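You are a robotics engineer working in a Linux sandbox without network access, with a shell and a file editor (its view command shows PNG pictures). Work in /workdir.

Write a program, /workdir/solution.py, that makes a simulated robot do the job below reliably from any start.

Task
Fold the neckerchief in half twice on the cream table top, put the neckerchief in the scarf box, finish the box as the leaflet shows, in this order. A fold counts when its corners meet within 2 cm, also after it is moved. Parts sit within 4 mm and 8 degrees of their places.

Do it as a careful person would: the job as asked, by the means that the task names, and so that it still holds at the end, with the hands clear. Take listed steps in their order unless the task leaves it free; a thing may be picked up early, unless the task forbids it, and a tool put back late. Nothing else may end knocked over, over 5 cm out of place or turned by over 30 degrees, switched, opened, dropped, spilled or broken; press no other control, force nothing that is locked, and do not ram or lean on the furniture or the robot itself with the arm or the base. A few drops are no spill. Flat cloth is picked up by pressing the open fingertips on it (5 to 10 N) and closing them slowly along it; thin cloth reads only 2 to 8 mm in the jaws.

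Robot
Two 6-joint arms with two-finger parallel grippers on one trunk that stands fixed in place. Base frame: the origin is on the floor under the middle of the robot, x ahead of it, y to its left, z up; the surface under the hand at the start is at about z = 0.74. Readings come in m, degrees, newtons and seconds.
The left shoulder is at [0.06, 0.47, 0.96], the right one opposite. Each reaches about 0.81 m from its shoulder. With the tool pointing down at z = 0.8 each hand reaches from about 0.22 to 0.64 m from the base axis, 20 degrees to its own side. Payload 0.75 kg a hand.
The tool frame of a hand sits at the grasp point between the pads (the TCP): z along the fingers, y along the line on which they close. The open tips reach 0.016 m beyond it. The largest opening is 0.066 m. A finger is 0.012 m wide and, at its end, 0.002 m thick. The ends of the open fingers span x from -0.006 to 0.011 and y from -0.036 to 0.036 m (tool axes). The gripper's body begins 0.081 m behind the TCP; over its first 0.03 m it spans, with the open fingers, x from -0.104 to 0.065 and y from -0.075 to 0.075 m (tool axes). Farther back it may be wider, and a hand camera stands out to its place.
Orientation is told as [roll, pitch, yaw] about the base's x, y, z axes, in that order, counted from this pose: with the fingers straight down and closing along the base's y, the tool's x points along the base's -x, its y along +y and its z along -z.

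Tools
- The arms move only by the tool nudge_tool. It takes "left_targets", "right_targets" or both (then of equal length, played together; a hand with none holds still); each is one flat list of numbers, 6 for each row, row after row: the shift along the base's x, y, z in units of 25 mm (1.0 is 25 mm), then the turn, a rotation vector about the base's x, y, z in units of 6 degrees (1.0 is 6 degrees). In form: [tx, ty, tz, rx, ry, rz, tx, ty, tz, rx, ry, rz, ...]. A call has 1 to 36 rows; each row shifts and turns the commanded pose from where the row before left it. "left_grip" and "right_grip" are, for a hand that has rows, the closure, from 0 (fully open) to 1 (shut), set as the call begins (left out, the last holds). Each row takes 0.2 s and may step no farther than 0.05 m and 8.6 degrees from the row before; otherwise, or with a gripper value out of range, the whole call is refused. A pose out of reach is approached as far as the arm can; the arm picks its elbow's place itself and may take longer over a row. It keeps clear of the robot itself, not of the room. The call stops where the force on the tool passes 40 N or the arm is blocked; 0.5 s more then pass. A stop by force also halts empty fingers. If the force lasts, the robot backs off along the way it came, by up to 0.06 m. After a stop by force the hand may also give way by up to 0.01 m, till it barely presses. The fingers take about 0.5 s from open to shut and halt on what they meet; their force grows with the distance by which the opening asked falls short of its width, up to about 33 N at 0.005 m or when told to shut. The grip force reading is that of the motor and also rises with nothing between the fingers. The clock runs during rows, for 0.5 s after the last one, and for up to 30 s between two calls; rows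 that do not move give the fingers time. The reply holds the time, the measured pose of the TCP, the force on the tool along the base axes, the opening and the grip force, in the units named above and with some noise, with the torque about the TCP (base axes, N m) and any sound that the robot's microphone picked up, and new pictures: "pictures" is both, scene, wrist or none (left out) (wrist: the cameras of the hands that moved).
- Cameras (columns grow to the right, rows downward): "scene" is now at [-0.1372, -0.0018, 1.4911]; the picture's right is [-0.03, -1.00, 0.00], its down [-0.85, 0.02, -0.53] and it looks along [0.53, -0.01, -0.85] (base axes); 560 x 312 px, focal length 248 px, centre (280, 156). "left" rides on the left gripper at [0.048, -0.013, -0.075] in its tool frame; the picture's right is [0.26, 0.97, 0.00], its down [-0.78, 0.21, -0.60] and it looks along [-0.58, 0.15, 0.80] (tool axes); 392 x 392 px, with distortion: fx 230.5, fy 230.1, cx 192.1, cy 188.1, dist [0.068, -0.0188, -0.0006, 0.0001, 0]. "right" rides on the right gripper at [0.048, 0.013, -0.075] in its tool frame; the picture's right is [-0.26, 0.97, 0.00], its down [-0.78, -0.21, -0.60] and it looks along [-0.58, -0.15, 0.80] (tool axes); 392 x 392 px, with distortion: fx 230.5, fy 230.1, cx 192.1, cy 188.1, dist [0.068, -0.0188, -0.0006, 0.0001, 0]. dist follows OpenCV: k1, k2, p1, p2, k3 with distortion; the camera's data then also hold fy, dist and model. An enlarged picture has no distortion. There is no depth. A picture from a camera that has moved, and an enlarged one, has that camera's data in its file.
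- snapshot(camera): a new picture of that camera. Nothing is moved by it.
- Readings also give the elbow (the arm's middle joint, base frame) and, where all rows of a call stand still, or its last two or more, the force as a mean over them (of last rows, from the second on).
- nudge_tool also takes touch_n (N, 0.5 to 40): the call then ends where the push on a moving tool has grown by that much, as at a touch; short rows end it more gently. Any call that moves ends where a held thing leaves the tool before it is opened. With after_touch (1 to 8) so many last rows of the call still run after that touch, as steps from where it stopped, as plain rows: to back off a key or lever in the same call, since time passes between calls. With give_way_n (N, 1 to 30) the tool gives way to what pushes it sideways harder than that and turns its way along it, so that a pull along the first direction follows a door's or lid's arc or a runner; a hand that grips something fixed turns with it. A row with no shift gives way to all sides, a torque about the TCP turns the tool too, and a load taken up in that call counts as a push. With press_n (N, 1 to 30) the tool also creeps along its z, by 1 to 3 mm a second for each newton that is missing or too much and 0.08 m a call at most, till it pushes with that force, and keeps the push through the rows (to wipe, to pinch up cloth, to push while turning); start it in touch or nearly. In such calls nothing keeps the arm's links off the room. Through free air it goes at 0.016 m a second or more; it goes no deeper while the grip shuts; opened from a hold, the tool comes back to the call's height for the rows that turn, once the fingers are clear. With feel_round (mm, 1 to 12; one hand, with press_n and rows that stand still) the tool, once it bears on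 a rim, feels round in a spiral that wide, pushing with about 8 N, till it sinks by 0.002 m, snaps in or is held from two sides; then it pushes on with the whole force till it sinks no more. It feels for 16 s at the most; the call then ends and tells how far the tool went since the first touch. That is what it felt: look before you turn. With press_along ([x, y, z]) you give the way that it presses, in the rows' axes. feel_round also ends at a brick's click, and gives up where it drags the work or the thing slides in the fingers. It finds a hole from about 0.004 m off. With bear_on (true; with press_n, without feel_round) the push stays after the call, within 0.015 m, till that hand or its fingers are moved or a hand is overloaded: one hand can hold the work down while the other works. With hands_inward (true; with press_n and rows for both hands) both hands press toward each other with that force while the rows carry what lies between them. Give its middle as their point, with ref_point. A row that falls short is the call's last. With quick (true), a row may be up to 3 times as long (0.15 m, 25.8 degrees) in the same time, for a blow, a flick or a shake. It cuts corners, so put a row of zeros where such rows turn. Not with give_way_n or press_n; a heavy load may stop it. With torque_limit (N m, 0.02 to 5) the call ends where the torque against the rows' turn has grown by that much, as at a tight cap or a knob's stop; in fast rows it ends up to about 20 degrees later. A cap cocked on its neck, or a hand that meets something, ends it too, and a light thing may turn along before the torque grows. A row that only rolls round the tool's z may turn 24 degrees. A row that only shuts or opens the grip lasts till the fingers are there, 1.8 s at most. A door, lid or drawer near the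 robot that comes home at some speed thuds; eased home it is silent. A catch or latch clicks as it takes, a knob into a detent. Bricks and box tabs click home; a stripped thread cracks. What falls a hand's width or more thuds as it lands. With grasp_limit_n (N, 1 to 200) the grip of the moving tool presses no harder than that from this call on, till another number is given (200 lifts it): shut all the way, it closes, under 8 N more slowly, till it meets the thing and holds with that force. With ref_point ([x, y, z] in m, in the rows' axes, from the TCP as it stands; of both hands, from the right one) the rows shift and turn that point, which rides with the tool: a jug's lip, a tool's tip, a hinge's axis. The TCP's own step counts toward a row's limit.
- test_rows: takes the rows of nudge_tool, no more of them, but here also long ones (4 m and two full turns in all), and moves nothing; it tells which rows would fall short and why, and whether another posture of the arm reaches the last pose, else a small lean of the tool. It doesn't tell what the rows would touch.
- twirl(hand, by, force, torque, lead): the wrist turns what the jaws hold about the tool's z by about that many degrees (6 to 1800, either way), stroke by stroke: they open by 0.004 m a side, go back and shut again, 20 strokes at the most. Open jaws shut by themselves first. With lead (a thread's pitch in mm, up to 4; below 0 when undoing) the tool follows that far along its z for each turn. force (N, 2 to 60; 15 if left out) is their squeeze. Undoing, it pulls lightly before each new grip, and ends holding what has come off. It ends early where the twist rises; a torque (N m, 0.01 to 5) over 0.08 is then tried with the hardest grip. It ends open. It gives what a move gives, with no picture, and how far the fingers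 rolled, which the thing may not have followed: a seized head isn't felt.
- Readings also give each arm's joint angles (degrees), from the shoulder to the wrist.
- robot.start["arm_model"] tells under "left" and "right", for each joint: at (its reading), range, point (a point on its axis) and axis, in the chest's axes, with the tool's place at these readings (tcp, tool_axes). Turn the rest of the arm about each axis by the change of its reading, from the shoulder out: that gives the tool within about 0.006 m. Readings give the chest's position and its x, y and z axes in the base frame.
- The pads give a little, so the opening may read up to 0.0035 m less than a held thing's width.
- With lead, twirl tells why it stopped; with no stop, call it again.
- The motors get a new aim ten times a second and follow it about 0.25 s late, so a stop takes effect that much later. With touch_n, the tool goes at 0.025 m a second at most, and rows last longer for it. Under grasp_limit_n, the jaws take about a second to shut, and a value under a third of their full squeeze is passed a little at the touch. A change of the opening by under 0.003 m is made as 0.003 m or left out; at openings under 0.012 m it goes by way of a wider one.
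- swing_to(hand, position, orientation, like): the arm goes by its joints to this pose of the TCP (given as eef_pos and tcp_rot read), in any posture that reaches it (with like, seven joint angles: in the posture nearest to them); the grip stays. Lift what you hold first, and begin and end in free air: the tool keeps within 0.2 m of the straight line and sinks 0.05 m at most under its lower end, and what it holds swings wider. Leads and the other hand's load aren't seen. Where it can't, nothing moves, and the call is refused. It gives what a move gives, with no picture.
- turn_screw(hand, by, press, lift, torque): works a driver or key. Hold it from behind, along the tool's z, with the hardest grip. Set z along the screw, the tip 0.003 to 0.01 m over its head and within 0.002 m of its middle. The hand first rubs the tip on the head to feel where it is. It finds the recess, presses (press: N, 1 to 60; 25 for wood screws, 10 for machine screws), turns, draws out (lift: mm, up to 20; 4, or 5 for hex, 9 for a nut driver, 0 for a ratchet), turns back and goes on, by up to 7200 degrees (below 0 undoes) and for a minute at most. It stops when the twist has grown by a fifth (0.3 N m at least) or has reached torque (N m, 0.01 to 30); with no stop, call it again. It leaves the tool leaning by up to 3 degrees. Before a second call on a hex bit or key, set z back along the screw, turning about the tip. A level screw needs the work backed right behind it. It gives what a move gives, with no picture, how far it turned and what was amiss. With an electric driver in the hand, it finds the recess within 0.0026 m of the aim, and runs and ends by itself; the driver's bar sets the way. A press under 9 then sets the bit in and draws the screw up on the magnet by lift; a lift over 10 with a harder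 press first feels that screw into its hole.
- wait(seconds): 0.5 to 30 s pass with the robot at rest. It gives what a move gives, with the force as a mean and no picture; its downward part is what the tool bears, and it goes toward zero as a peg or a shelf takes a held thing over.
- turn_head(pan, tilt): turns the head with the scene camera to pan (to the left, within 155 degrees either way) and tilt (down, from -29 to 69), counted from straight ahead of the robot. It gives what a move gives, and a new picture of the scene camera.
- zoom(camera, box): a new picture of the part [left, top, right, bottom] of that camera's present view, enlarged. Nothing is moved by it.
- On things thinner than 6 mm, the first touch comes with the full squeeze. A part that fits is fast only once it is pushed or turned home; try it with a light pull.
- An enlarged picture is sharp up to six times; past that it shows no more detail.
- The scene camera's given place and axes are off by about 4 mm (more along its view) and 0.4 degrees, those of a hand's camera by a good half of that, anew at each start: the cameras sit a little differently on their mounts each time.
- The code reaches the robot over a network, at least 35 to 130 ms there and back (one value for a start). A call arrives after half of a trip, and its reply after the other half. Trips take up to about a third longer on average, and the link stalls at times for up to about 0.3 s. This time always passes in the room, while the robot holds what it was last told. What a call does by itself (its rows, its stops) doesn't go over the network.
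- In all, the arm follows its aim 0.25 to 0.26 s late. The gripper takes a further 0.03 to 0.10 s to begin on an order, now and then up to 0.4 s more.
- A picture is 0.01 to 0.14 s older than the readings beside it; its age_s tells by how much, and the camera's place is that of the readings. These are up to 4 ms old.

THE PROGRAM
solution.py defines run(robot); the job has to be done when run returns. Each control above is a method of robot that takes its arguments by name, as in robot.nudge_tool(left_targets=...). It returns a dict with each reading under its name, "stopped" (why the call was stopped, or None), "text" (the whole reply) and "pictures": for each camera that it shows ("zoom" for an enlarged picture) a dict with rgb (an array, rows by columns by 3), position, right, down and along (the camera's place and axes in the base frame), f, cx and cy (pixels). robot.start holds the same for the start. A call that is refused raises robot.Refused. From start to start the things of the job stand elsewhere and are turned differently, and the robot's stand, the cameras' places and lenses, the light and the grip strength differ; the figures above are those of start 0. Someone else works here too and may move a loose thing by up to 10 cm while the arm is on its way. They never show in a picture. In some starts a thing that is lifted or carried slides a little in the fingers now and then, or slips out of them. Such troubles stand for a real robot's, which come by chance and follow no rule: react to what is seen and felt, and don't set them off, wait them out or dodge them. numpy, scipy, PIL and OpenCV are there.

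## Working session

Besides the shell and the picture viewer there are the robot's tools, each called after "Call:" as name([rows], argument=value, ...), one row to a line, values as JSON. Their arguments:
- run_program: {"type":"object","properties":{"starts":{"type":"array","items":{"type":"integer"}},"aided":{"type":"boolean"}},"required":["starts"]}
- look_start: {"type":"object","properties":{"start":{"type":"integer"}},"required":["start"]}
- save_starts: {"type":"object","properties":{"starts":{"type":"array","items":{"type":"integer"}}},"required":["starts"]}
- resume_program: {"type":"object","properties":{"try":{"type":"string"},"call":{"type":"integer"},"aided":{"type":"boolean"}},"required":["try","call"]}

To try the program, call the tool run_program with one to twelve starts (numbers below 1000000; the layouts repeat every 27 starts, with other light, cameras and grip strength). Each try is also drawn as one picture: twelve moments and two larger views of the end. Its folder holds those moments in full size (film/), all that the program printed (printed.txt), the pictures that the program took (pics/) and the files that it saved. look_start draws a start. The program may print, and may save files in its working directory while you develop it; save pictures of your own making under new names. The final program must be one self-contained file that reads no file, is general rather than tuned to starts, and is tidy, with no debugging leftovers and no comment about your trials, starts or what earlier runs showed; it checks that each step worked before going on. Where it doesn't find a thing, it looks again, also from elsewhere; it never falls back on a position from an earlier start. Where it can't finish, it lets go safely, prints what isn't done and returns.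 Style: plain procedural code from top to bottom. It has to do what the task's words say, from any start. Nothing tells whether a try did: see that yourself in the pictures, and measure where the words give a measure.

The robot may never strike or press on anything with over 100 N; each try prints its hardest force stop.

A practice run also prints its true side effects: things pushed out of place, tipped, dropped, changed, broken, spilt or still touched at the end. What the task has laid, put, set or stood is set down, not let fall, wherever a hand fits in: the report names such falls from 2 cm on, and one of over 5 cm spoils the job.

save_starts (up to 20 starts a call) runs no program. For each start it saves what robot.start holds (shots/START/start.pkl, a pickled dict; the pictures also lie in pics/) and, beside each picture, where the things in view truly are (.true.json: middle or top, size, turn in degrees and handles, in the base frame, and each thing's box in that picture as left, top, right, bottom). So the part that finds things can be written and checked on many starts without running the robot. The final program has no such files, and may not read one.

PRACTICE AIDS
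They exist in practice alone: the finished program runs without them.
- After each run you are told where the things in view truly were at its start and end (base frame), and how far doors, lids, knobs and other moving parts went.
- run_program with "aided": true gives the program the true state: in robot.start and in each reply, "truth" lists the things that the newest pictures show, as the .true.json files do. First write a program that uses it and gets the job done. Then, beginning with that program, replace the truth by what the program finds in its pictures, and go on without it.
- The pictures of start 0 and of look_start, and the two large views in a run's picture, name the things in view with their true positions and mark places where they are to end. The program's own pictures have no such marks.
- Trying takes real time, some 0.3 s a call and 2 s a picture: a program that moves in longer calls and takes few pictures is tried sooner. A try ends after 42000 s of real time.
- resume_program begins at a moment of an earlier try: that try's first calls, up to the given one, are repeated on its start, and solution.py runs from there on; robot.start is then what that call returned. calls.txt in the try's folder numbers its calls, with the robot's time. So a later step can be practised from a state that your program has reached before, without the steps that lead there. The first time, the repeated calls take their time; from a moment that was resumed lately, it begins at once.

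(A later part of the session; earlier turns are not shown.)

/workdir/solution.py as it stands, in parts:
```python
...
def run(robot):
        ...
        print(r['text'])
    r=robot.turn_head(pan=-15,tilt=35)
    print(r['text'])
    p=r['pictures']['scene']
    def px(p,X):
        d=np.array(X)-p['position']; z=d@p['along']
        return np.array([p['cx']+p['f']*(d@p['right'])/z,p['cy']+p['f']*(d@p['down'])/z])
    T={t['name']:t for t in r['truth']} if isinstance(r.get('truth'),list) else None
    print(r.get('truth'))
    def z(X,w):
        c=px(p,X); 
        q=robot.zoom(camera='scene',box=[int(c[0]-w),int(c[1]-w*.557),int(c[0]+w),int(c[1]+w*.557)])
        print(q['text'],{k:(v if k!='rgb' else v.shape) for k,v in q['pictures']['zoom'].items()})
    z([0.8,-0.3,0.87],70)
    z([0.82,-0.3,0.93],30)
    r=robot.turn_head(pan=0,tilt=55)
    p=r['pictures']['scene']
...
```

Call:
run_program(starts=[1], aided=true)

```text
start 1: the program crashed; ended at 7 s after 7 calls; force stops 0; side effects: none; picture: runs/005_start1/film.png
truly, at the start (base frame, m): neckerchief middle [0.411, -0.02, 0.761], its own corners [[0.378, 0.086, 0.741], [0.364, -0.036, 0.741], [0.48, -0.151, 0.741], [0.441, 0.03, 0.741]], 25% lying open; cream table top top [0.56, 0.0, 0.74], turned -90.0 degrees; scarf box top [0.359, -0.385, 0.744], turned -90.0 degrees; scarf box lid middle [0.38, 0.41, 0.766], turned -95.0 degrees; scent bottle middle [0.721, 0.333, 0.756], turned -116.0 degrees; cedar block middle [0.661, 0.289, 0.755], turned 177.0 degrees; ring case middle [0.594, 0.123, 0.755], turned 52.0 degrees; guest soap middle [0.64, -0.383, 0.754], turned 91.0 degrees; lip balm middle [0.58, -0.354, 0.754], turned -31.0 degrees
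truly, at the end (base frame, m): neckerchief middle [0.411, -0.02, 0.761], its own corners [[0.378, 0.086, 0.741], [0.364, -0.036, 0.741], [0.48, -0.151, 0.741], [0.441, 0.03, 0.741]], 25% lying open; cream table top top [0.56, 0.0, 0.74], turned -90.0 degrees; scarf box top [0.359, -0.385, 0.744], turned -90.0 degrees; scarf box lid middle [0.38, 0.41, 0.766], turned -95.0 degrees; scent bottle middle [0.721, 0.333, 0.756], turned -116.0 degrees; cedar block middle [0.661, 0.289, 0.755], turned 177.0 degrees; ring case middle [0.594, 0.123, 0.755], turned 52.0 degrees; guest soap middle [0.64, -0.383, 0.754], turned 91.0 degrees; lip balm middle [0.58, -0.354, 0.754], turned -31.0 degrees
, -0.178, 0.751]], 'top_z': 0.812, 'own_corners': [[0.378, 0.086, 0.741], [0.364, -0.036, 0.741], [0.48, -0.151, 0.741], [0.441, 0.03, 0.741]], 'lies_open': 0.25}, {'name': 'cream table top', 'top': [0.56, 0.0, 0.74], 'size': [1.39, 0.73], 'yaw': -90.0}, {'name': 'scarf box', 'top': [0.359, -0.385, 0.744], 'size': [0.244, 0.243], 'yaw': -90.0}, {'name': 'scarf box lid', 'centre': [0.38, 0.41, 0.766], 'size': [0.258, 0.318, 0.052], 'yaw': -95.0, 'tilt': 0, 'foot_top_z': [0.74, 0.792]}, {'name': 'scent bottle', 'centre': [0.721, 0.333, 0.756], 'size': [0.039, 0.021, 0.033], 'yaw': -116.0, 'tilt': 0, 'foot_top_z': [0.74, 0.773]}, {'name': 'cedar block', 'centre': [0.661, 0.289, 0.755], 'size': [0.027, 0.027, 0.031], 'yaw': 177.0, 'tilt': 0, 'foot_top_z': [0.74, 0.771]}, {'name': 'ring case', 'centre': [0.594, 0.123, 0.755], 'size': [0.03, 0.03, 0.03], 'yaw': 52.0, 'tilt': 0, 'foot_top_z': [0.74, 0.77]}, {'name': 'guest soap', 'centre': [0.64, -0.383, 0.754], 'size': [0.036, 0.026, 0.028], 'yaw': 91.0, 'tilt': 0, 'foot_top_z': [0.74, 0.768]}, {'name': 'lip balm', 'centre': [0.58, -0.354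, 0.754], 'size': [0.023, 0.023, 0.029], 'yaw': -31.0, 'tilt': 0, 'foot_top_z': [0.74, 0.769]}]
4.00 times; it has an f, cx and cy of its own {'position': array([-0.121 , -0.023 ,  1.5231]), 'right': array([-0.2582, -0.9661,  0.    ]), 'down': array([-0.5553,  0.1484, -0.8183]), 'along': array([ 0.7906, -0.2113, -0.5748]), 'f': 1007.3, 'cx': 256.0, 'cy': 172.0, 'age_s': 0.043, 'rgb': (312, 560, 3)}
9.33 times; it has an f, cx and cy of its own {'position': array([-0.121 , -0.023 ,  1.5231]), 'right': array([-0.2582, -0.9661,  0.    ]), 'down': array([-0.5553,  0.1484, -0.8183]), 'along': array([ 0.7906, -0.2113, -0.5747]), 'f': 2350.5, 'cx': 233.3, 'cy': 319.3, 'age_s': 0.026, 'rgb': (312, 560, 3)}
4.66 times; it has an f, cx and cy of its own {'position': array([-1.3420e-01,  1.0000e-04,  1.4946e+00]), 'right': array([ 0.0015, -1.    ,  0.    ]), 'down': array([-0.8196, -0.0013, -0.5729]), 'along': array([ 0.5729,  0.0009, -0.8196]), 'f': 1172.7, 'cx': 256.7, 'cy': 190.9, 'age_s': 0.039, 'rgb': (312, 560, 3)}
Traceback (most recent call last):
  File "solution.py", line 27, in run
    z(T['scarf box']['centre'],80)
      ~~~~~~~~~~~~~~^^^^^^^^^^
KeyError: 'centre'
```

```bash
cd /workdir; sed -i "s/T\['scarf box'\]\['centre'\]/[0.39,-0.385,0.76]/g; s/print(r.get('truth'))//" solution.py; ls runs/005_start1/pics
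```

```text
000_left.json
000_left.png
000_right.json
000_right.png
000_scene.json
000_scene.png
003_scene.json
003_scene.png
004_zoom.json
004_zoom.png
005_zoom.json
005_zoom.png
006_scene.json
006_scene.png
007_zoom.json
007_zoom.png
```

Call:
run_program(starts=[1], aided=true)

```text
start 1: the program ran to its end; ended at 8 s after 15 calls; force stops 0; side effects: none; picture: runs/006_start1/film.png
truly, at the start (base frame, m): neckerchief middle [0.411, -0.02, 0.761], its own corners [[0.378, 0.086, 0.741], [0.364, -0.036, 0.741], [0.48, -0.151, 0.741], [0.441, 0.03, 0.741]], 25% lying open; cream table top top [0.56, 0.0, 0.74], turned -90.0 degrees; scarf box top [0.359, -0.385, 0.744], turned -90.0 degrees; scarf box lid middle [0.38, 0.41, 0.766], turned -95.0 degrees; scent bottle middle [0.721, 0.333, 0.756], turned -116.0 degrees; cedar block middle [0.661, 0.289, 0.755], turned 177.0 degrees; ring case middle [0.594, 0.123, 0.755], turned 52.0 degrees; guest soap middle [0.64, -0.383, 0.754], turned 91.0 degrees; lip balm middle [0.58, -0.354, 0.754], turned -31.0 degrees
truly, at the end (base frame, m): neckerchief middle [0.411, -0.02, 0.761], its own corners [[0.378, 0.086, 0.741], [0.364, -0.036, 0.741], [0.48, -0.151, 0.741], [0.441, 0.03, 0.741]], 25% lying open; cream table top top [0.56, 0.0, 0.74], turned -90.0 degrees; scarf box top [0.359, -0.385, 0.744], turned -90.0 degrees; scarf box lid middle [0.38, 0.41, 0.766], turned -95.0 degrees; scent bottle middle [0.721, 0.333, 0.756], turned -116.0 degrees; cedar block middle [0.661, 0.289, 0.755], turned 177.0 degrees; ring case middle [0.594, 0.123, 0.755], turned 52.0 degrees; guest soap middle [0.64, -0.383, 0.754], turned 91.0 degrees; lip balm middle [0.58, -0.354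, 0.754], turned -31.0 degrees
tion': array([-1.3420e-01,  1.0000e-04,  1.4946e+00]), 'right': array([ 0.0015, -1.    ,  0.    ]), 'down': array([-0.8196, -0.0013, -0.5729]), 'along': array([ 0.5729,  0.0009, -0.8196]), 'f': 881.4, 'cx': -94.5, 'cy': 164.8, 'age_s': 0.049, 'rgb': (312, 560, 3)}
5.96 times; it has an f, cx and cy of its own {'position': array([-1.3420e-01,  1.0000e-04,  1.4946e+00]), 'right': array([ 0.0016, -1.    ,  0.    ]), 'down': array([-0.8196, -0.0013, -0.5729]), 'along': array([ 0.5729,  0.0009, -0.8196]), 'f': 1500.3, 'cx': -315.7, 'cy': 322.8, 'age_s': 0.046, 'rgb': (312, 560, 3)}
3.50 times; it has an f, cx and cy of its own {'position': array([-1.3420e-01,  1.0000e-04,  1.4946e+00]), 'right': array([ 0.0016, -1.    ,  0.    ]), 'down': array([-0.8196, -0.0013, -0.5729]), 'along': array([ 0.5729,  0.0009, -0.8196]), 'f': 881.4, 'cx': 686.0, 'cy': 161.2, 'age_s': 0.02, 'rgb': (312, 560, 3)}
13.57 times; it has an f, cx and cy of its own {'position': array([-1.3420e-01,  1.0000e-04,  1.4946e+00]), 'right': array([ 0.0016, -1.    ,  0.    ]), 'down': array([-0.8196, -0.0013, -0.5729]), 'along': array([ 0.5729,  0.0009, -0.8196]), 'f': 3416.2, 'cx': 1324.5, 'cy': 1031.0, 'age_s': 0.05, 'rgb': (312, 560, 3)}
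13.57 times; it has an f, cx and cy of its own {'position': array([-1.3420e-01,  1.0000e-04,  1.4946e+00]), 'right': array([ 0.0016, -1.    ,  0.    ]), 'down': array([-0.8196, -0.0013, -0.5729]), 'along': array([ 0.5729,  0.0009, -0.8196]), 'f': 3416.2, 'cx': 1216.0, 'cy': 895.3, 'age_s': 0.024, 'rgb': (312, 560, 3)}
14.00 times; it has an f, cx and cy of its own {'position': array([-1.3420e-01,  1.0000e-04,  1.4946e+00]), 'right': array([ 0.0016, -1.    ,  0.    ]), 'down': array([-0.8196, -0.0013, -0.5729]), 'along': array([ 0.5729,  0.0009, -0.8196]), 'f': 3525.7, 'cx': 700.0, 'cy': 758.0, 'age_s': 0.044, 'rgb': (312, 560, 3)}
14.00 times; it has an f, cx and cy of its own {'position': array([-1.3420e-01,  1.0000e-04,  1.4946e+00]), 'right': array([ 0.0016, -1.    ,  0.    ]), 'down': array([-0.8196, -0.0013, -0.5729]), 'along': array([ 0.5729,  0.0009, -0.8196]), 'f': 3525.7, 'cx': -1008.0, 'cy': 870.0, 'age_s': 0.041, 'rgb': (312, 560, 3)}
14.00 times; it has an f, cx and cy of its own {'position': array([-1.3420e-01,  1.0000e-04,  1.4946e+00]), 'right': array([ 0.0016, -1.    ,  0.    ]), 'down': array([-0.8196, -0.0013, -0.5729]), 'along': array([ 0.5729,  0.0009, -0.8196]), 'f': 3525.7, 'cx': -952.0, 'cy': 716.0, 'age_s': 0.038, 'rgb': (312, 560, 3)}
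```

View /workdir/runs/005_start1/pics/004_zoom.png

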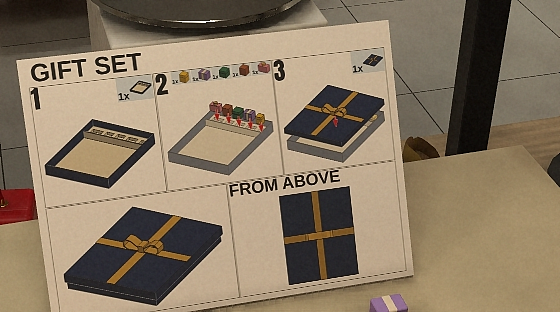

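```bash
cd /workdir; cat > tmp/mg.py <<'E'
import sys,cv2,numpy as np
# usage: mg.py out cols scale files...
out=sys.argv[1]; cols=int(sys.argv[2]); sc=float(sys.argv[3])
ims=[]
for f in sys.argv[4:]:
    im=cv2.imread(f); im=cv2.resize(im,None,fx=sc,fy=sc,interpolation=cv2.INTER_CUBIC if sc>1 else cv2.INTER_AREA)
    cv2.putText(im,f.split('/')[-1][:-4],(3,14),0,0.45,(0,255,255),1); ims.append(im)
H=max(i.shape[0] for i in ims); W=max(i.shape[1] for i in ims)
ims=[cv2.copyMakeBorder(i,0,H-i.shape[0],0,W-i.shape[1],0) for i in ims]
while len(ims)%cols: ims.append(ims[0]*0)
cv2.imwrite(out,np.vstack([np.hstack(ims[i:i+cols]) for i in range(0,len(ims),cols)]))
E
python3 tmp/mg.py tmp/a.png 1 2.2 runs/006_start1/pics/005_zoom.png; python3 tmp/mg.py tmp/b.png 3 1 runs/006_start1/pics/00[789]_zoom.png runs/006_start1/pics/01*_zoom.png
```

```text
(no output)
```

View /workdir/tmp/a.png

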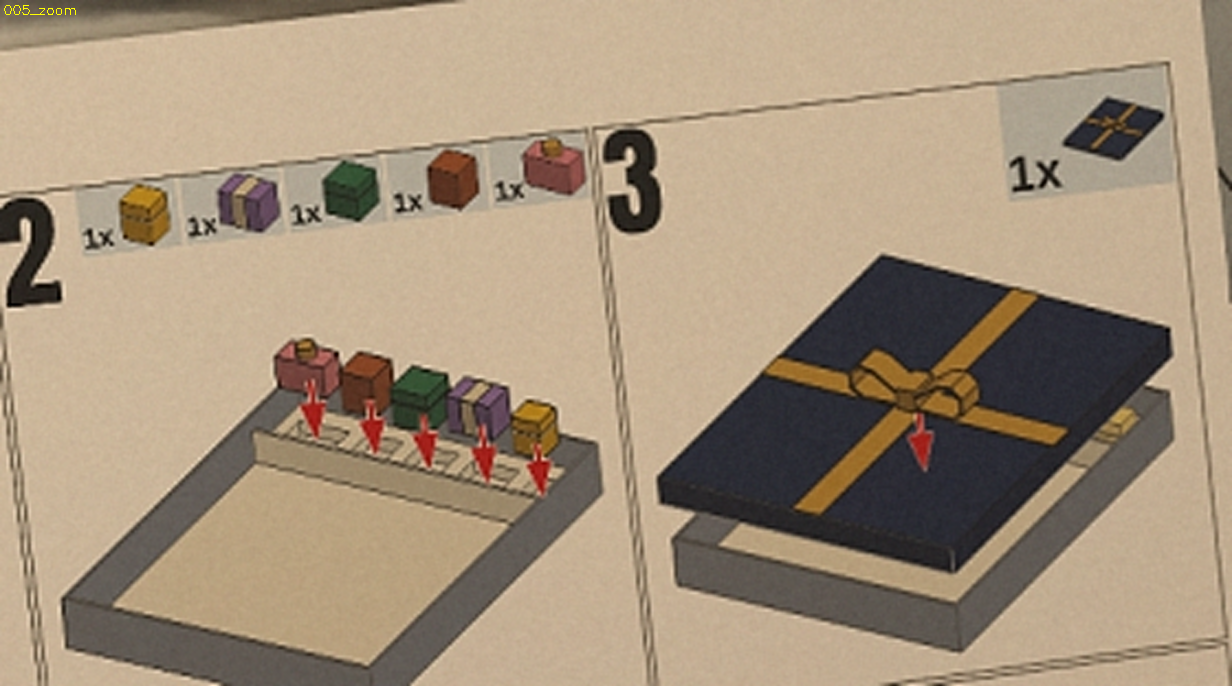

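View /workdir/tmp/b.png

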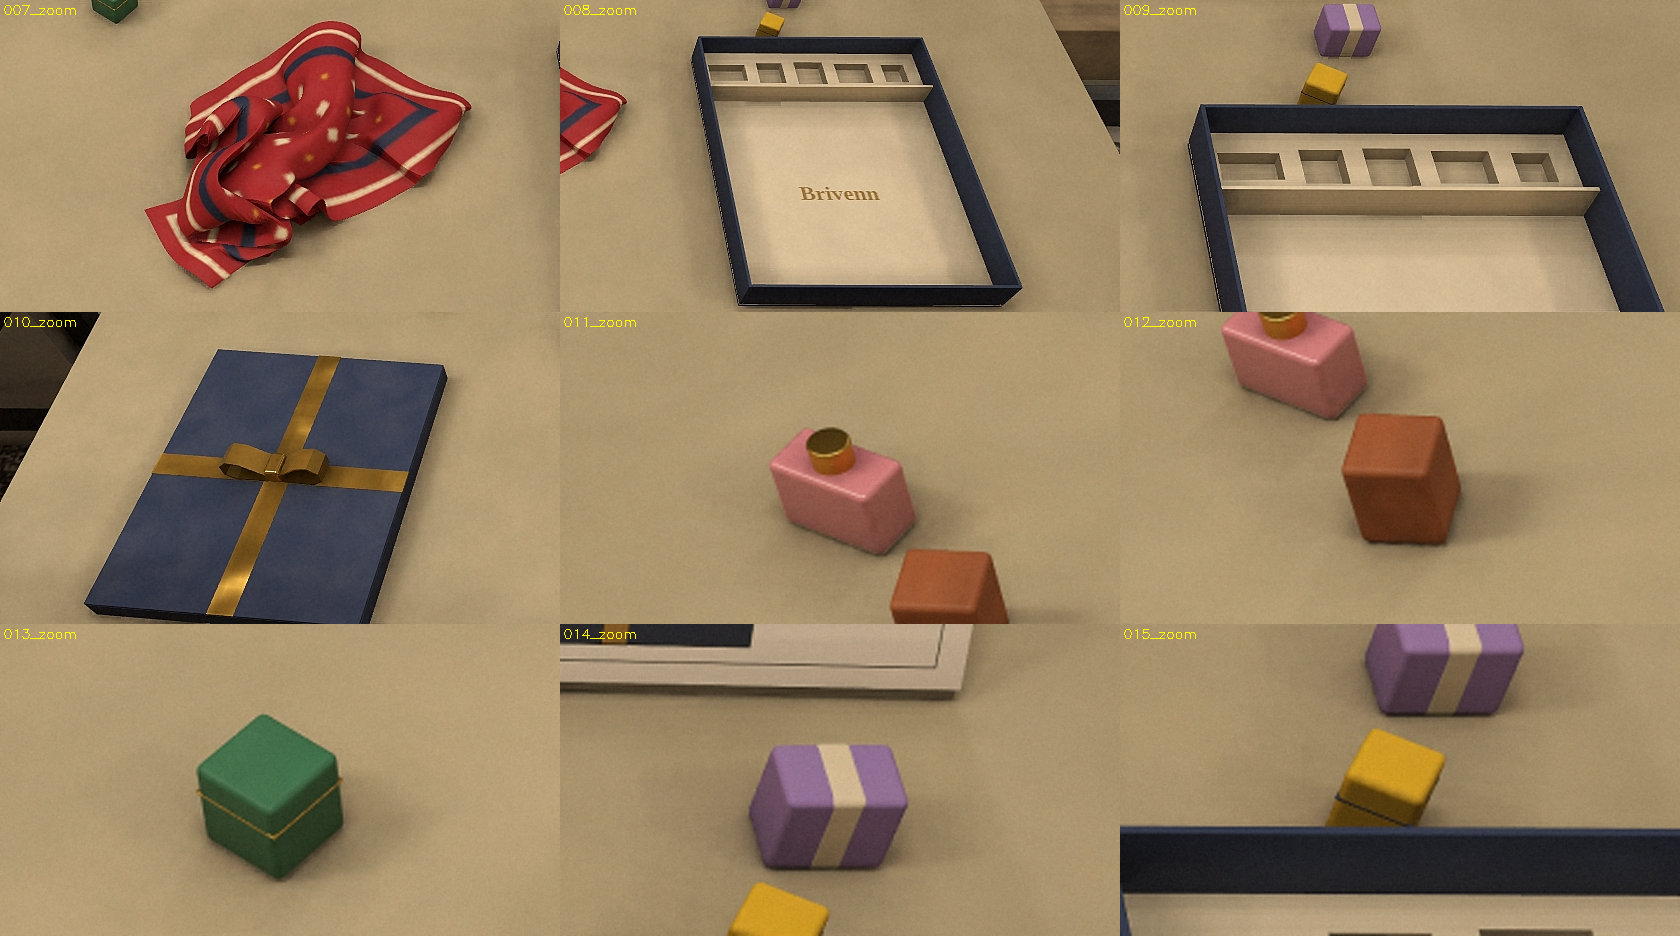

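View /workdir/runs/006_start1/film.png

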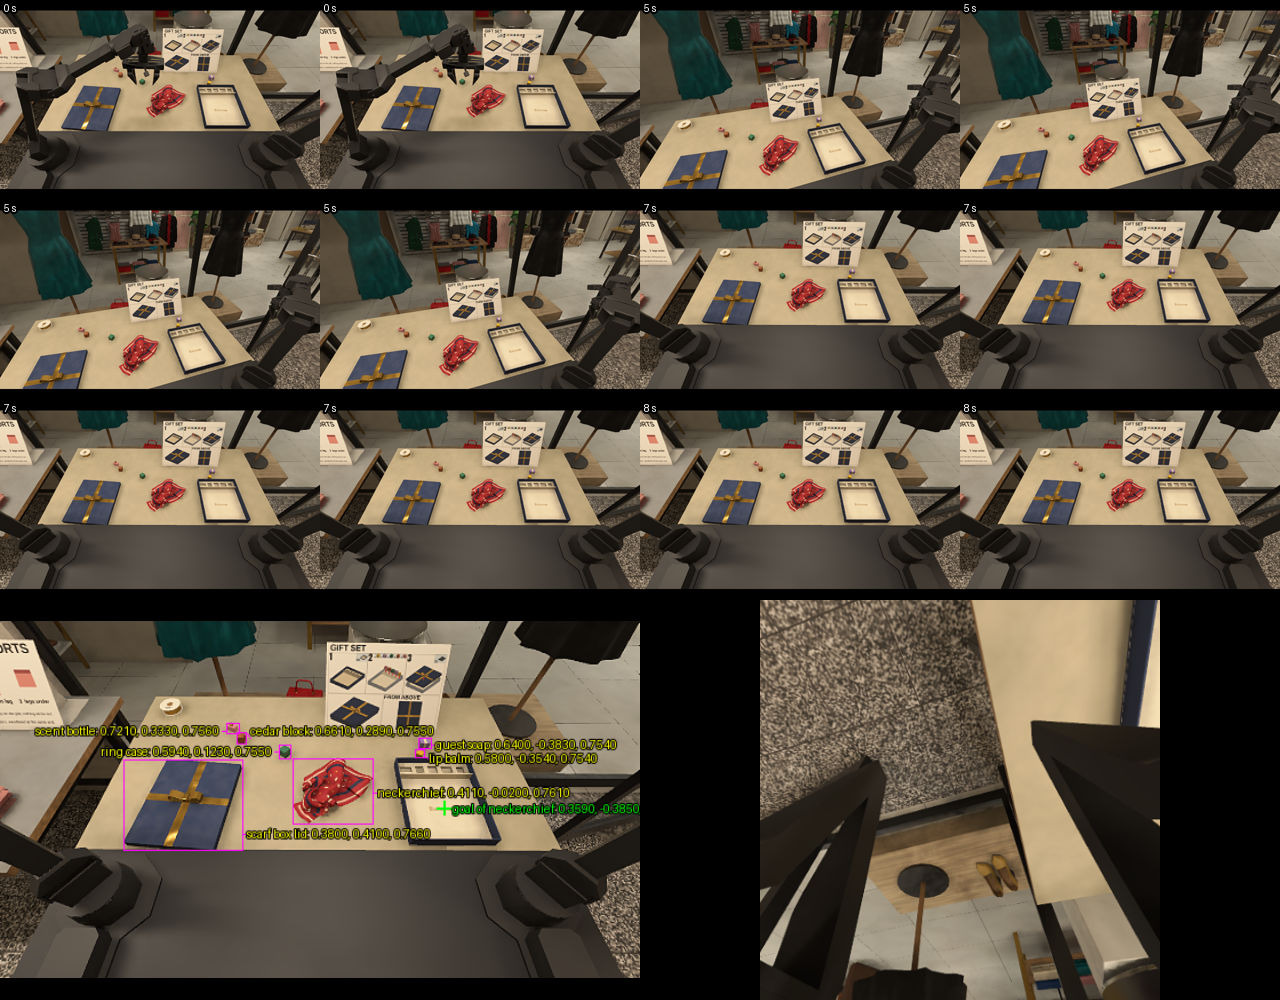

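```bash
cd /workdir
cat > solution.py <<'E'
import numpy as np, pickle, time
from scipy.spatial.transform import Rotation as Rot
def run(robot):
    log=[]
    def rec(tag,r):
        log.append((tag,r)); 
        print(tag,r['time_s'],r['stopped'],r['right_eef_pos'],r['right_tcp_rot'],r['right_ft_force'])
        return r
    for hand,s in (('left',1),('right',-1)):
        r=robot.swing_to(hand=hand,position=[0.25,s*0.75,1.05],orientation=[0,0,0])
    r=rec('sw',robot.swing_to(hand='right',position=[0.3,-0.385,0.95],orientation=[0,0,0]))
    print(r['text'])
    for i in range(3): rec('zero',robot.nudge_tool(right_targets=[0]*6))
    for i in range(5): rec('x1mm',robot.nudge_tool(right_targets=[0.04,0,0,0,0,0]))
    for i in range(5): rec('-x1mm',robot.nudge_tool(right_targets=[-0.04,0,0,0,0,0]))
    for i in range(6): rec('y1mm',robot.nudge_tool(right_targets=[0,0.04,0,0,0,0]))
    for i in range(6): rec('-y1mm',robot.nudge_tool(right_targets=[0,-0.04,0,0,0,0]))
    for i in range(6): rec('z1mm',robot.nudge_tool(right_targets=[0,0,0.04,0,0,0]))
    for i in range(6): rec('-z1mm',robot.nudge_tool(right_targets=[0,0,-0.04,0,0,0]))
    rec('x100',robot.nudge_tool(right_targets=[1,0,0,0,0,0]*4))
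    rec('wait',robot.wait(seconds=1))
    rec('wait',robot.wait(seconds=1))
    rec('-x100',robot.nudge_tool(right_targets=[-1,0,0,0,0,0]*4))
    rec('wait',robot.wait(seconds=1))
    rec('y100',robot.nudge_tool(right_targets=[0,1,0,0,0,0]*4))
    rec('wait',robot.wait(seconds=1))
    rec('-y100',robot.nudge_tool(right_targets=[0,-1,0,0,0,0]*4))
    rec('wait',robot.wait(seconds=1))
    rec('z100',robot.nudge_tool(right_targets=[0,0,1,0,0,0]*4))
    rec('wait',robot.wait(seconds=1))
    r=rec('-z100',robot.nudge_tool(right_targets=[0,0,-1,0,0,0]*4,pictures='both'))
    print(r['text'])
    print(robot.test_rows(right_targets=[0,20,0,0,0,0,0,10,0,0,0,0]))
    r=robot.zoom(camera='right',box=[100,100,300,300])
    print(r['text'],{k:(v if k!='rgb' else v.shape) for k,v in r['pictures']['zoom'].items()})
    print(r.keys())
E
```

```text
(no output)
```

Call:
run_program(starts=[1])

```text
start 1: the program ran to its end; ended at 56 s after 54 calls; force stops 0; side effects: none; picture: runs/007_start1/film.png
truly, at the start (base frame, m): neckerchief middle [0.411, -0.02, 0.761], its own corners [[0.378, 0.086, 0.741], [0.364, -0.036, 0.741], [0.48, -0.151, 0.741], [0.441, 0.03, 0.741]], 25% lying open; cream table top top [0.56, 0.0, 0.74], turned -90.0 degrees; scarf box top [0.359, -0.385, 0.744], turned -90.0 degrees; scarf box lid middle [0.38, 0.41, 0.766], turned -95.0 degrees; scent bottle middle [0.721, 0.333, 0.756], turned -116.0 degrees; cedar block middle [0.661, 0.289, 0.755], turned 177.0 degrees; ring case middle [0.594, 0.123, 0.755], turned 52.0 degrees; guest soap middle [0.64, -0.383, 0.754], turned 91.0 degrees; lip balm middle [0.58, -0.354, 0.754], turned -31.0 degrees
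truly, at the end (base frame, m): neckerchief middle [0.411, -0.02, 0.761], its own corners [[0.378, 0.086, 0.741], [0.364, -0.036, 0.741], [0.48, -0.151, 0.741], [0.441, 0.03, 0.741]], 25% lying open; cream table top top [0.56, 0.0, 0.74], turned -90.0 degrees; scarf box top [0.359, -0.385, 0.744], turned -90.0 degrees; scarf box lid middle [0.38, 0.41, 0.766], turned -95.0 degrees; scent bottle middle [0.721, 0.333, 0.756], turned -116.0 degrees; cedar block middle [0.661, 0.289, 0.755], turned 177.0 degrees; ring case middle [0.594, 0.123, 0.755], turned 52.0 degrees; guest soap middle [0.64, -0.383, 0.754], turned 91.0 degrees; lip balm middle [0.58, -0.354, 0.754], turned -31.0 degrees; scarf box middle [0.39, -0.385, 0.76], turned -90.0 degrees
2988, -0.3847, 0.9477] [-0.4, 0.5, -0.1] [2.9, 1.8, 3.1]
x100 38.9 None [0.3934, -0.3847, 0.9438] [-0.4, 1.1, -0.2] [-7.8, -0.7, -1.8]
wait 40.5 None [0.3943, -0.3846, 0.9437] [-0.4, 1.1, -0.2] [-8.1, -1.0, -2.5]
wait 42.2 None [0.3946, -0.3846, 0.9439] [-0.4, 1.1, -0.2] [-7.0, -0.5, -1.2]
-x100 43.6 None [0.2993, -0.387, 0.946] [-0.5, 0.9, 0.1] [5.6, 1.4, 1.2]
wait 45.2 None [0.2983, -0.3869, 0.9458] [-0.5, 0.9, 0.0] [6.6, 1.9, 0.3]
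y100 46.7 None [0.2959, -0.2898, 0.9436] [-0.9, 0.8, 0.1] [-5.3, -5.0, -1.8]
wait 48.3 None [0.2965, -0.2892, 0.9438] [-0.9, 0.8, 0.1] [-5.2, -5.6, -1.9]
-y100 49.7 None [0.2985, -0.3836, 0.9454] [-0.5, 0.9, -0.3] [6.3, 2.6, 0.5]
wait 51.4 None [0.298, -0.3839, 0.9453] [-0.5, 0.9, -0.2] [5.9, 3.4, 0.5]
z100 52.8 None [0.2966, -0.385, 1.0407] [-0.7, 1.7, -0.1] [0.2, 1.4, -4.0]
wait 54.4 None [0.2967, -0.3854, 1.042] [-0.7, 1.6, -0.1] [1.0, 0.9, -4.2]
-z100 55.8 None [0.2985, -0.3851, 0.95] [-0.2, 0.3, -0.1] [0.9, 2.3, 3.2]
time_s: 55.8
left_eef_pos: [0.2493, 0.749, 1.0431]
left_tcp_rot: [-0.8, 0.7, 0.0]
left_ft_force: [1.0, 0.8, 0.3]
left_ft_torque: [0.02, 0.01, 0.05]
left_grip_width: 0.066
left_gripper_force: 0.1
left_joint angles: [-55.7, -3.4, 0.0, 97.3, -0.1, 87.2, -55.8]
left_elbow: [0.0831, 0.5039, 1.2629]
right_eef_pos: [0.2985, -0.3851, 0.95]
right_tcp_rot: [-0.2, 0.3, -0.1]
right_ft_force: [0.9, 2.3, 3.2]
right_ft_torque: [0.0, 0.08, -0.11]
right_grip_width: 0.066
right_gripper_force: 0.0
right_joint angles: [19.6, -15.5, 0.0, 128.0, -0.1, 67.8, 19.8]
right_elbow: [0.0389, -0.4779, 1.265]
right joints allow a turn about the tool's z of: [150.0, -190.0]
chest position: [0.0002, 0.0002, 0.9601]
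chest axes: [[1.0, 0.0, 0.0], [0.0, 1.0, 0.0], [0.0, 0.0, 1.0]]
head pan, tilt: [0.0, 52.9]
{'stopped': None, 'text': 'right hand would fall short: row 1, 2 (row 1: the arm is stretched; short by 0.061 m and 0.0 degrees; no clear posture reaches the last pose from here)', 'right hand would fall short': 'row 1, 2 (row 1: the arm is stretched; short by 0.061 m and 0.0 degrees; no clear posture reaches the last pose from here)', 'pictures': {}}
1.98 times; it has an f, cx and cy of its own {'position': array([ 0.2513, -0.372 ,  1.0235]), 'right': array([ 0.2592,  0.9658, -0.0038]), 'down': array([ 0.7788, -0.2066,  0.5923]), 'along': array([ 0.5712, -0.1565, -0.8057]), 'f': 456.4, 'cx': 180.8, 'cy': 172.9, 'age_s': 0.04, 'rgb': (392, 392, 3)}
dict_keys(['stopped', 'text', '1.98 times; it has an f, cx and cy of its own', 'pictures'])
```

```bash
cd /workdir; cat runs/$(ls runs|tail -1)/printed.txt | cut -c1-900; ls runs/$(ls runs|tail -1)/pics
```

```text
sw 6.4 None [0.2998, -0.3867, 0.9459] [-0.5, 1.0, 0.1] [7.0, 0.9, 1.5]
time_s: 6.4
left_eef_pos: [0.2514, 0.7497, 1.0426]
left_tcp_rot: [-0.9, 0.8, -0.1]
left_ft_force: [4.7, 6.1, 1.3]
left_ft_torque: [-0.04, 0.1, 0.12]
left_grip_width: 0.066
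left_gripper_force: 0.1
left_joint angles: [-55.5, -3.0, 0.0, 97.0, -0.2, 87.2, -55.6]
left_elbow: [0.085, 0.506, 1.263]
right_eef_pos: [0.2998, -0.3867, 0.9459]
right_tcp_rot: [-0.5, 1.0, 0.1]
right_ft_force: [7.0, 0.9, 1.5]
right_ft_torque: [-0.04, 0.08, 0.11]
right_grip_width: 0.066
right_gripper_force: 0.0
right_joint angles: [19.3, -14.4, 0.0, 127.9, -0.2, 67.6, 19.3]
right_elbow: [0.044, -0.476, 1.2649]
chest position: [0.0002, 0.0002, 0.9601]
chest axes: [[1.0, 0.0, 0.0], [0.0, 1.0, 0.0], [0.0, 0.0, 1.0]]
head pan, tilt: [0.0, 52.9]
zero 7.2 None [0.2993, -0.3862, 0.9458] [-0.6, 1.0, 0.0] [6.6, 0.5, 1.6]
zero 8.0 None [0.2992, -0.3862, 0.9458] [-0.6, 1.0, 0.0] [7.1, 0.7, 0.3]
zero 8.9 None [0.299, -0.3862, 0.9457] [-0.6, 1.0, 0.0] [5.9, 1.9, 0.0]
x1mm 9.7 None [0.2992, -0.3861, 0.9456] [-0.5, 0.9, 0.0] [3.6, 1.2, 0.3]
x1mm 10.5 None [0.2992, -0.3862, 0.9456] [-0.5, 0.9, 0.0] [1.4, 0.4, -1.0]
x1mm 11.4 None [0.2992, -0.3862, 0.9456] [-0.5, 0.9, 0.0] [-1.7, -0.7, -2.4]
x1mm 12.2 None [0.2993, -0.3862, 0.9457] [-0.5, 0.9, 0.0] [-3.8, -0.6, -1.7]
x1mm 13.1 None [0.2997, -0.3861, 0.9449] [-0.6, 1.0, 0.0] [-5.8, -0.8, -1.5]
-x1mm 13.9 None [0.2999, -0.3861, 0.945] [-0.6, 1.0, 0.0] [-3.7, 0.4, -1.0]
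-x1mm 14.8 None [0.2999, -0.3861, 0.9451] [-0.6, 1.0, 0.0] [1.6, 1.0, -1.6]
-x1mm 15.6 None [0.2999, -0.386, 0.9451] [-0.6, 1.0, 0.0] [4.1, 2.7, -0.8]
-x1mm 16.4 None [0.2999, -0.3861, 0.9451] [-0.6, 1.0, 0.0] [4.1, 1.7, 0.0]
-x1mm 17.3 None [0.2998, -0.3861, 0.9454] [-0.5, 0.9, 0.0] [7.5, 1.6, 0.2]
y1mm 18.1 None [0.2996, -0.3859, 0.9454] [-0.5, 0.9, 0.0] [5.5, 1.2, -1.3]
y1mm 18.9 None [0.299, -0.3847, 0.9452] [-0.5, 0.9, 0.0] [5.1, 0.5, -1.5]
y1mm 19.7 None [0.2984, -0.3837, 0.9453] [-0.6, 0.9, 0.0] [5.0, 0.8, -0.8]
y1mm 20.6 None [0.2981, -0.3829, 0.9453] [-0.6, 0.9, 0.0] [2.4, -0.2, -0.8]
y1mm 21.4 None [0.298, -0.3824, 0.9453] [-0.6, 0.9, 0.0] [2.8, 0.1, -0.6]
y1mm 22.2 None [0.2975, -0.3814, 0.9452] [-0.6, 0.9, 0.0] [2.0, 0.3, -1.0]
-y1mm 23.0 None [0.2974, -0.3814, 0.9452] [-0.6, 0.9, 0.0] [2.4, -0.4, -1.1]
-y1mm 23.9 None [0.2974, -0.3814, 0.9452] [-0.6, 0.9, 0.0] [0.0, 0.9, -1.1]
-y1mm 24.7 None [0.2974, -0.3814, 0.9452] [-0.6, 0.9, 0.0] [1.4, 2.4, -1.5]
-y1mm 25.5 None [0.298, -0.3821, 0.9453] [-0.5, 0.9, -0.1] [1.5, 3.9, -2.3]
-y1mm 26.4 None [0.2982, -0.3829, 0.9453] [-0.5, 0.9, -0.1] [5.4, 3.2, 0.5]
-y1mm 27.2 None [0.2983, -0.3843, 0.9455] [-0.5, 0.9, -0.1] [5.3, 4.1, -0.1]
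z1mm 28.1 None [0.298, -0.3844, 0.9455] [-0.5, 1.0, -0.1] [4.3, 2.7, -1.7]
z1mm 29.0 None [0.2977, -0.3846, 0.9454] [-0.6, 1.1, -0.1] [4.0, 2.3, -1.7]
z1mm 29.8 None [0.297, -0.3849, 0.9464] [-0.6, 1.2, -0.1] [1.4, 1.4, -2.4]
z1mm 30.7 None [0.2966, -0.3851, 0.9466] [-0.6, 1.2, -0.1] [3.4, 1.3, -2.2]
z1mm 31.5 None [0.2959, -0.3856, 0.9469] [-0.7, 1.4, -0.1] [1.4, 1.2, -4.0]
z1mm 32.4 None [0.2953, -0.3859, 0.947] [-0.8, 1.6, -0.1] [-0.3, 0.9, -4.3]
-z1mm 33.2 None [0.2954, -0.3858, 0.9474] [-0.7, 1.5, -0.1] [0.9, 0.9, -3.9]
-z1mm 34.0 None [0.2964, -0.3856, 0.948] [-0.6, 1.3, -0.1] [0.6, 1.3, -1.3]
-z1mm 34.8 None [0.2965, -0.3856, 0.948] [-0.6, 1.2, -0.1] [1.0, 1.7, -1.7]
-z1mm 35.7 None [0.297, -0.3852, 0.9477] [-0.6, 1.1, -0.1] [1.1, 1.2, -0.2]
-z1mm 36.6 None [0.2976, -0.3851, 0.9476] [-0.5, 0.9, -0.1] [2.7, 2.2, 0.7]
-z1mm 37.5 None [0.2988, -0.3847, 0.9477] [-0.4, 0.5, -0.1] [2.9, 1.8, 3.1]
x100 38.9 None [0.3934, -0.3847, 0.9438] [-0.4, 1.1, -0.2] [-7.8, -0.7, -1.8]
wait 40.5 None [0.3943, -0.3846, 0.9437] [-0.4, 1.1, -0.2] [-8.1, -1.0, -2.5]
wait 42.2 None [0.3946, -0.3846, 0.9439] [-0.4, 1.1, -0.2] [-7.0, -0.5, -1.2]
-x100 43.6 None [0.2993, -0.387, 0.946] [-0.5, 0.9, 0.1] [5.6, 1.4, 1.2]
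wait 45.2 None [0.2983, -0.3869, 0.9458] [-0.5, 0.9, 0.0] [6.6, 1.9, 0.3]
y100 46.7 None [0.2959, -0.2898, 0.9436] [-0.9, 0.8, 0.1] [-5.3, -5.0, -1.8]
wait 48.3 None [0.2965, -0.2892, 0.9438] [-0.9, 0.8, 0.1] [-5.2, -5.6, -1.9]
-y100 49.7 None [0.2985, -0.3836, 0.9454] [-0.5, 0.9, -0.3] [6.3, 2.6, 0.5]
wait 51.4 None [0.298, -0.3839, 0.9453] [-0.5, 0.9, -0.2] [5.9, 3.4, 0.5]
z100 52.8 None [0.2966, -0.385, 1.0407] [-0.7, 1.7, -0.1] [0.2, 1.4, -4.0]
wait 54.4 None [0.2967, -0.3854, 1.042] [-0.7, 1.6, -0.1] [1.0, 0.9, -4.2]
-z100 55.8 None [0.2985, -0.3851, 0.95] [-0.2, 0.3, -0.1] [0.9, 2.3, 3.2]
time_s: 55.8
left_eef_pos: [0.2493, 0.749, 1.0431]
left_tcp_rot: [-0.8, 0.7, 0.0]
left_ft_force: [1.0, 0.8, 0.3]
left_ft_torque: [0.02, 0.01, 0.05]
left_grip_width: 0.066
left_gripper_force: 0.1
left_joint angles: [-55.7, -3.4, 0.0, 97.3, -0.1, 87.2, -55.8]
left_elbow: [0.0831, 0.5039, 1.2629]
right_eef_pos: [0.2985, -0.3851, 0.95]
right_tcp_rot: [-0.2, 0.3, -0.1]
right_ft_force: [0.9, 2.3, 3.2]
right_ft_torque: [0.0, 0.08, -0.11]
right_grip_width: 0.066
right_gripper_force: 0.0
right_joint angles: [19.6, -15.5, 0.0, 128.0, -0.1, 67.8, 19.8]
right_elbow: [0.0389, -0.4779, 1.265]
right joints allow a turn about the tool's z of: [150.0, -190.0]
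chest position: [0.0002, 0.0002, 0.9601]
chest axes: [[1.0, 0.0, 0.0], [0.0, 1.0, 0.0], [0.0, 0.0, 1.0]]
head pan, tilt: [0.0, 52.9]
{'stopped': None, 'text': 'right hand would fall short: row 1, 2 (row 1: the arm is stretched; short by 0.061 m and 0.0 degrees; no clear posture reaches the last pose from here)', 'right hand would fall short': 'row 1, 2 (row 1: the arm is stretched; short by 0.061 m and 0.0 degrees; no clear posture reaches the last pose from here)', 'pictures': {}}
1.98 times; it has an f, cx and cy of its own {'position': array([ 0.2513, -0.372 ,  1.0235]), 'right': array([ 0.2592,  0.9658, -0.0038]), 'down': array([ 0.7788, -0.2066,  0.5923]), 'along': array([ 0.5712, -0.1565, -0.8057]), 'f': 456.4, 'cx': 180.8, 'cy': 172.9, 'age_s': 0.04, 'rgb': (392, 392, 3)}
dict_keys(['stopped', 'text', '1.98 times; it has an f, cx and cy of its own', 'pictures'])
000_left.json
000_left.png
000_right.json
000_right.png
000_scene.json
000_scene.png
061_right.json
061_right.png
061_scene.json
061_scene.png
063_zoom.json
063_zoom.png
```

```bash
cd /workdir; mkdir -p dev; cat > dev/base0.py <<'E'
import numpy as np, pickle, time, cv2
from scipy.spatial.transform import Rotation as Rot
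R0=np.diag([-1.,1,-1])
S={}
def keep(r):
    if 'left_eef_pos' in r: S['r']=r
    return r
def pose(hand):
    r=S['r']
    return np.array(r[hand+'_eef_pos']),Rot.from_euler('xyz',r[hand+'_tcp_rot'],degrees=True).as_matrix()
def ori(yaw=0,pitch=0,roll=0):
    return Rot.from_euler('xyz',[roll,pitch,yaw],degrees=True).as_matrix()
def rows_to(hand,p,R,n):
    p0,Ra=pose(hand)
    d=(np.array(p)-p0)/0.025/n
    w=np.zeros(3) if R is None else np.degrees(Rot.from_matrix(R@Ra.T).as_rotvec())/6/n
    return list(np.r_[d,w])*n
def need(hand,p,R,step):
    p0,Ra=pose(hand)
    a=0 if R is None else np.degrees(Rot.from_matrix(R@Ra.T).magnitude())
    return int(max(1,np.ceil(np.linalg.norm(np.array(p)-p0)/step),np.ceil(a/8)))
def move(robot,goals,step=0.04,**kw):
    n=max(need(h,p,R,step) for h,(p,R) in goals.items())
    n=min(n,36)
    a={h+'_targets':[float(x) for x in rows_to(h,p,R,n)] for h,(p,R) in goals.items()}
    return keep(robot.nudge_tool(**a,**kw))
def proj(p,X):
    d=np.array(X)-p['position']; z=d@p['along']
    return np.stack([p['cx']+p['f']*(d@p['right'])/z,p['cy']+p['f']*(d@p['down'])/z],-1)
def zoom_at(robot,X,w):
    c=proj(S['scene'],X)
    return robot.zoom(camera='scene',box=[int(c[0]-w),int(c[1]-w*.557),int(c[0]+w),int(c[1]+w*.557)])['pictures']['zoom']
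def begin(robot):
    keep(robot.start)
    for hand,s in (('left',1),('right',-1)):
        keep(robot.swing_to(hand=hand,position=[0.25,s*0.75,1.05],orientation=[0,0,0]))
    r=keep(robot.turn_head(pan=0,tilt=50)); S['scene']=r['pictures']['scene']
    return r
E
cat dev/base0.py > solution.py; cat >> solution.py <<'E'
def run(robot):
    r=begin(robot)
    T=r['truth']; log=[]
    lid=[t for t in T if t['name']=='scarf box lid'][0]
    bx=np.array([t for t in T if t['name']=='scarf box'][0]['top'])+[0.031,0,0]
    zs=[zoom_at(robot,bx,80),zoom_at(robot,bx+[.12,0,0],47),zoom_at(robot,lid['centre'],90),zoom_at(robot,lid['centre'],47)]
    rng=np.random.default_rng(1)
    for i in range(40):
        goals={}
        for hand,s,c in (('left',1,np.array(lid['centre'])),('right',-1,bx)):
            while 1:
                yaw=rng.uniform(-100,100); pitch=rng.uniform(-10,30)
                R=ori(yaw,pitch,rng.uniform(-10,10))
                al=R@R0@np.array([-0.58,0.15*s,0.8]); dn=R@R0@np.array([-0.78,0.21*s,-0.6])
                v=al-0.3*dn+rng.normal(0,0.1,3); v/=np.linalg.norm(v)
                cam=c-v*rng.uniform(0.3,0.45)
                p=cam-R@R0@np.array([0.048,-0.013*s,-0.075])
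                rr=np.hypot(p[0]-0.06,p[1]-0.47*s)
                if 0.24<rr<0.55 and 0.92<p[2]<1.15 and 0.18<p[0]<0.55 and p[1]*s>0.15: break
            goals[hand]=(p,R)
        move(robot,goals)
        r=keep(robot.nudge_tool(left_targets=[0]*6,right_targets=[0]*6,pictures='wrist'))
        log.append(r)
        print(i,r['stopped'],np.round(pose('left')[0]-goals['left'][0],3),np.round(pose('right')[0]-goals['right'][0],3))
    pickle.dump(dict(log=log,zs=zs,T=T,start=robot.start),open('cal.pkl','wb'))
E
```

```text
(no output)
```

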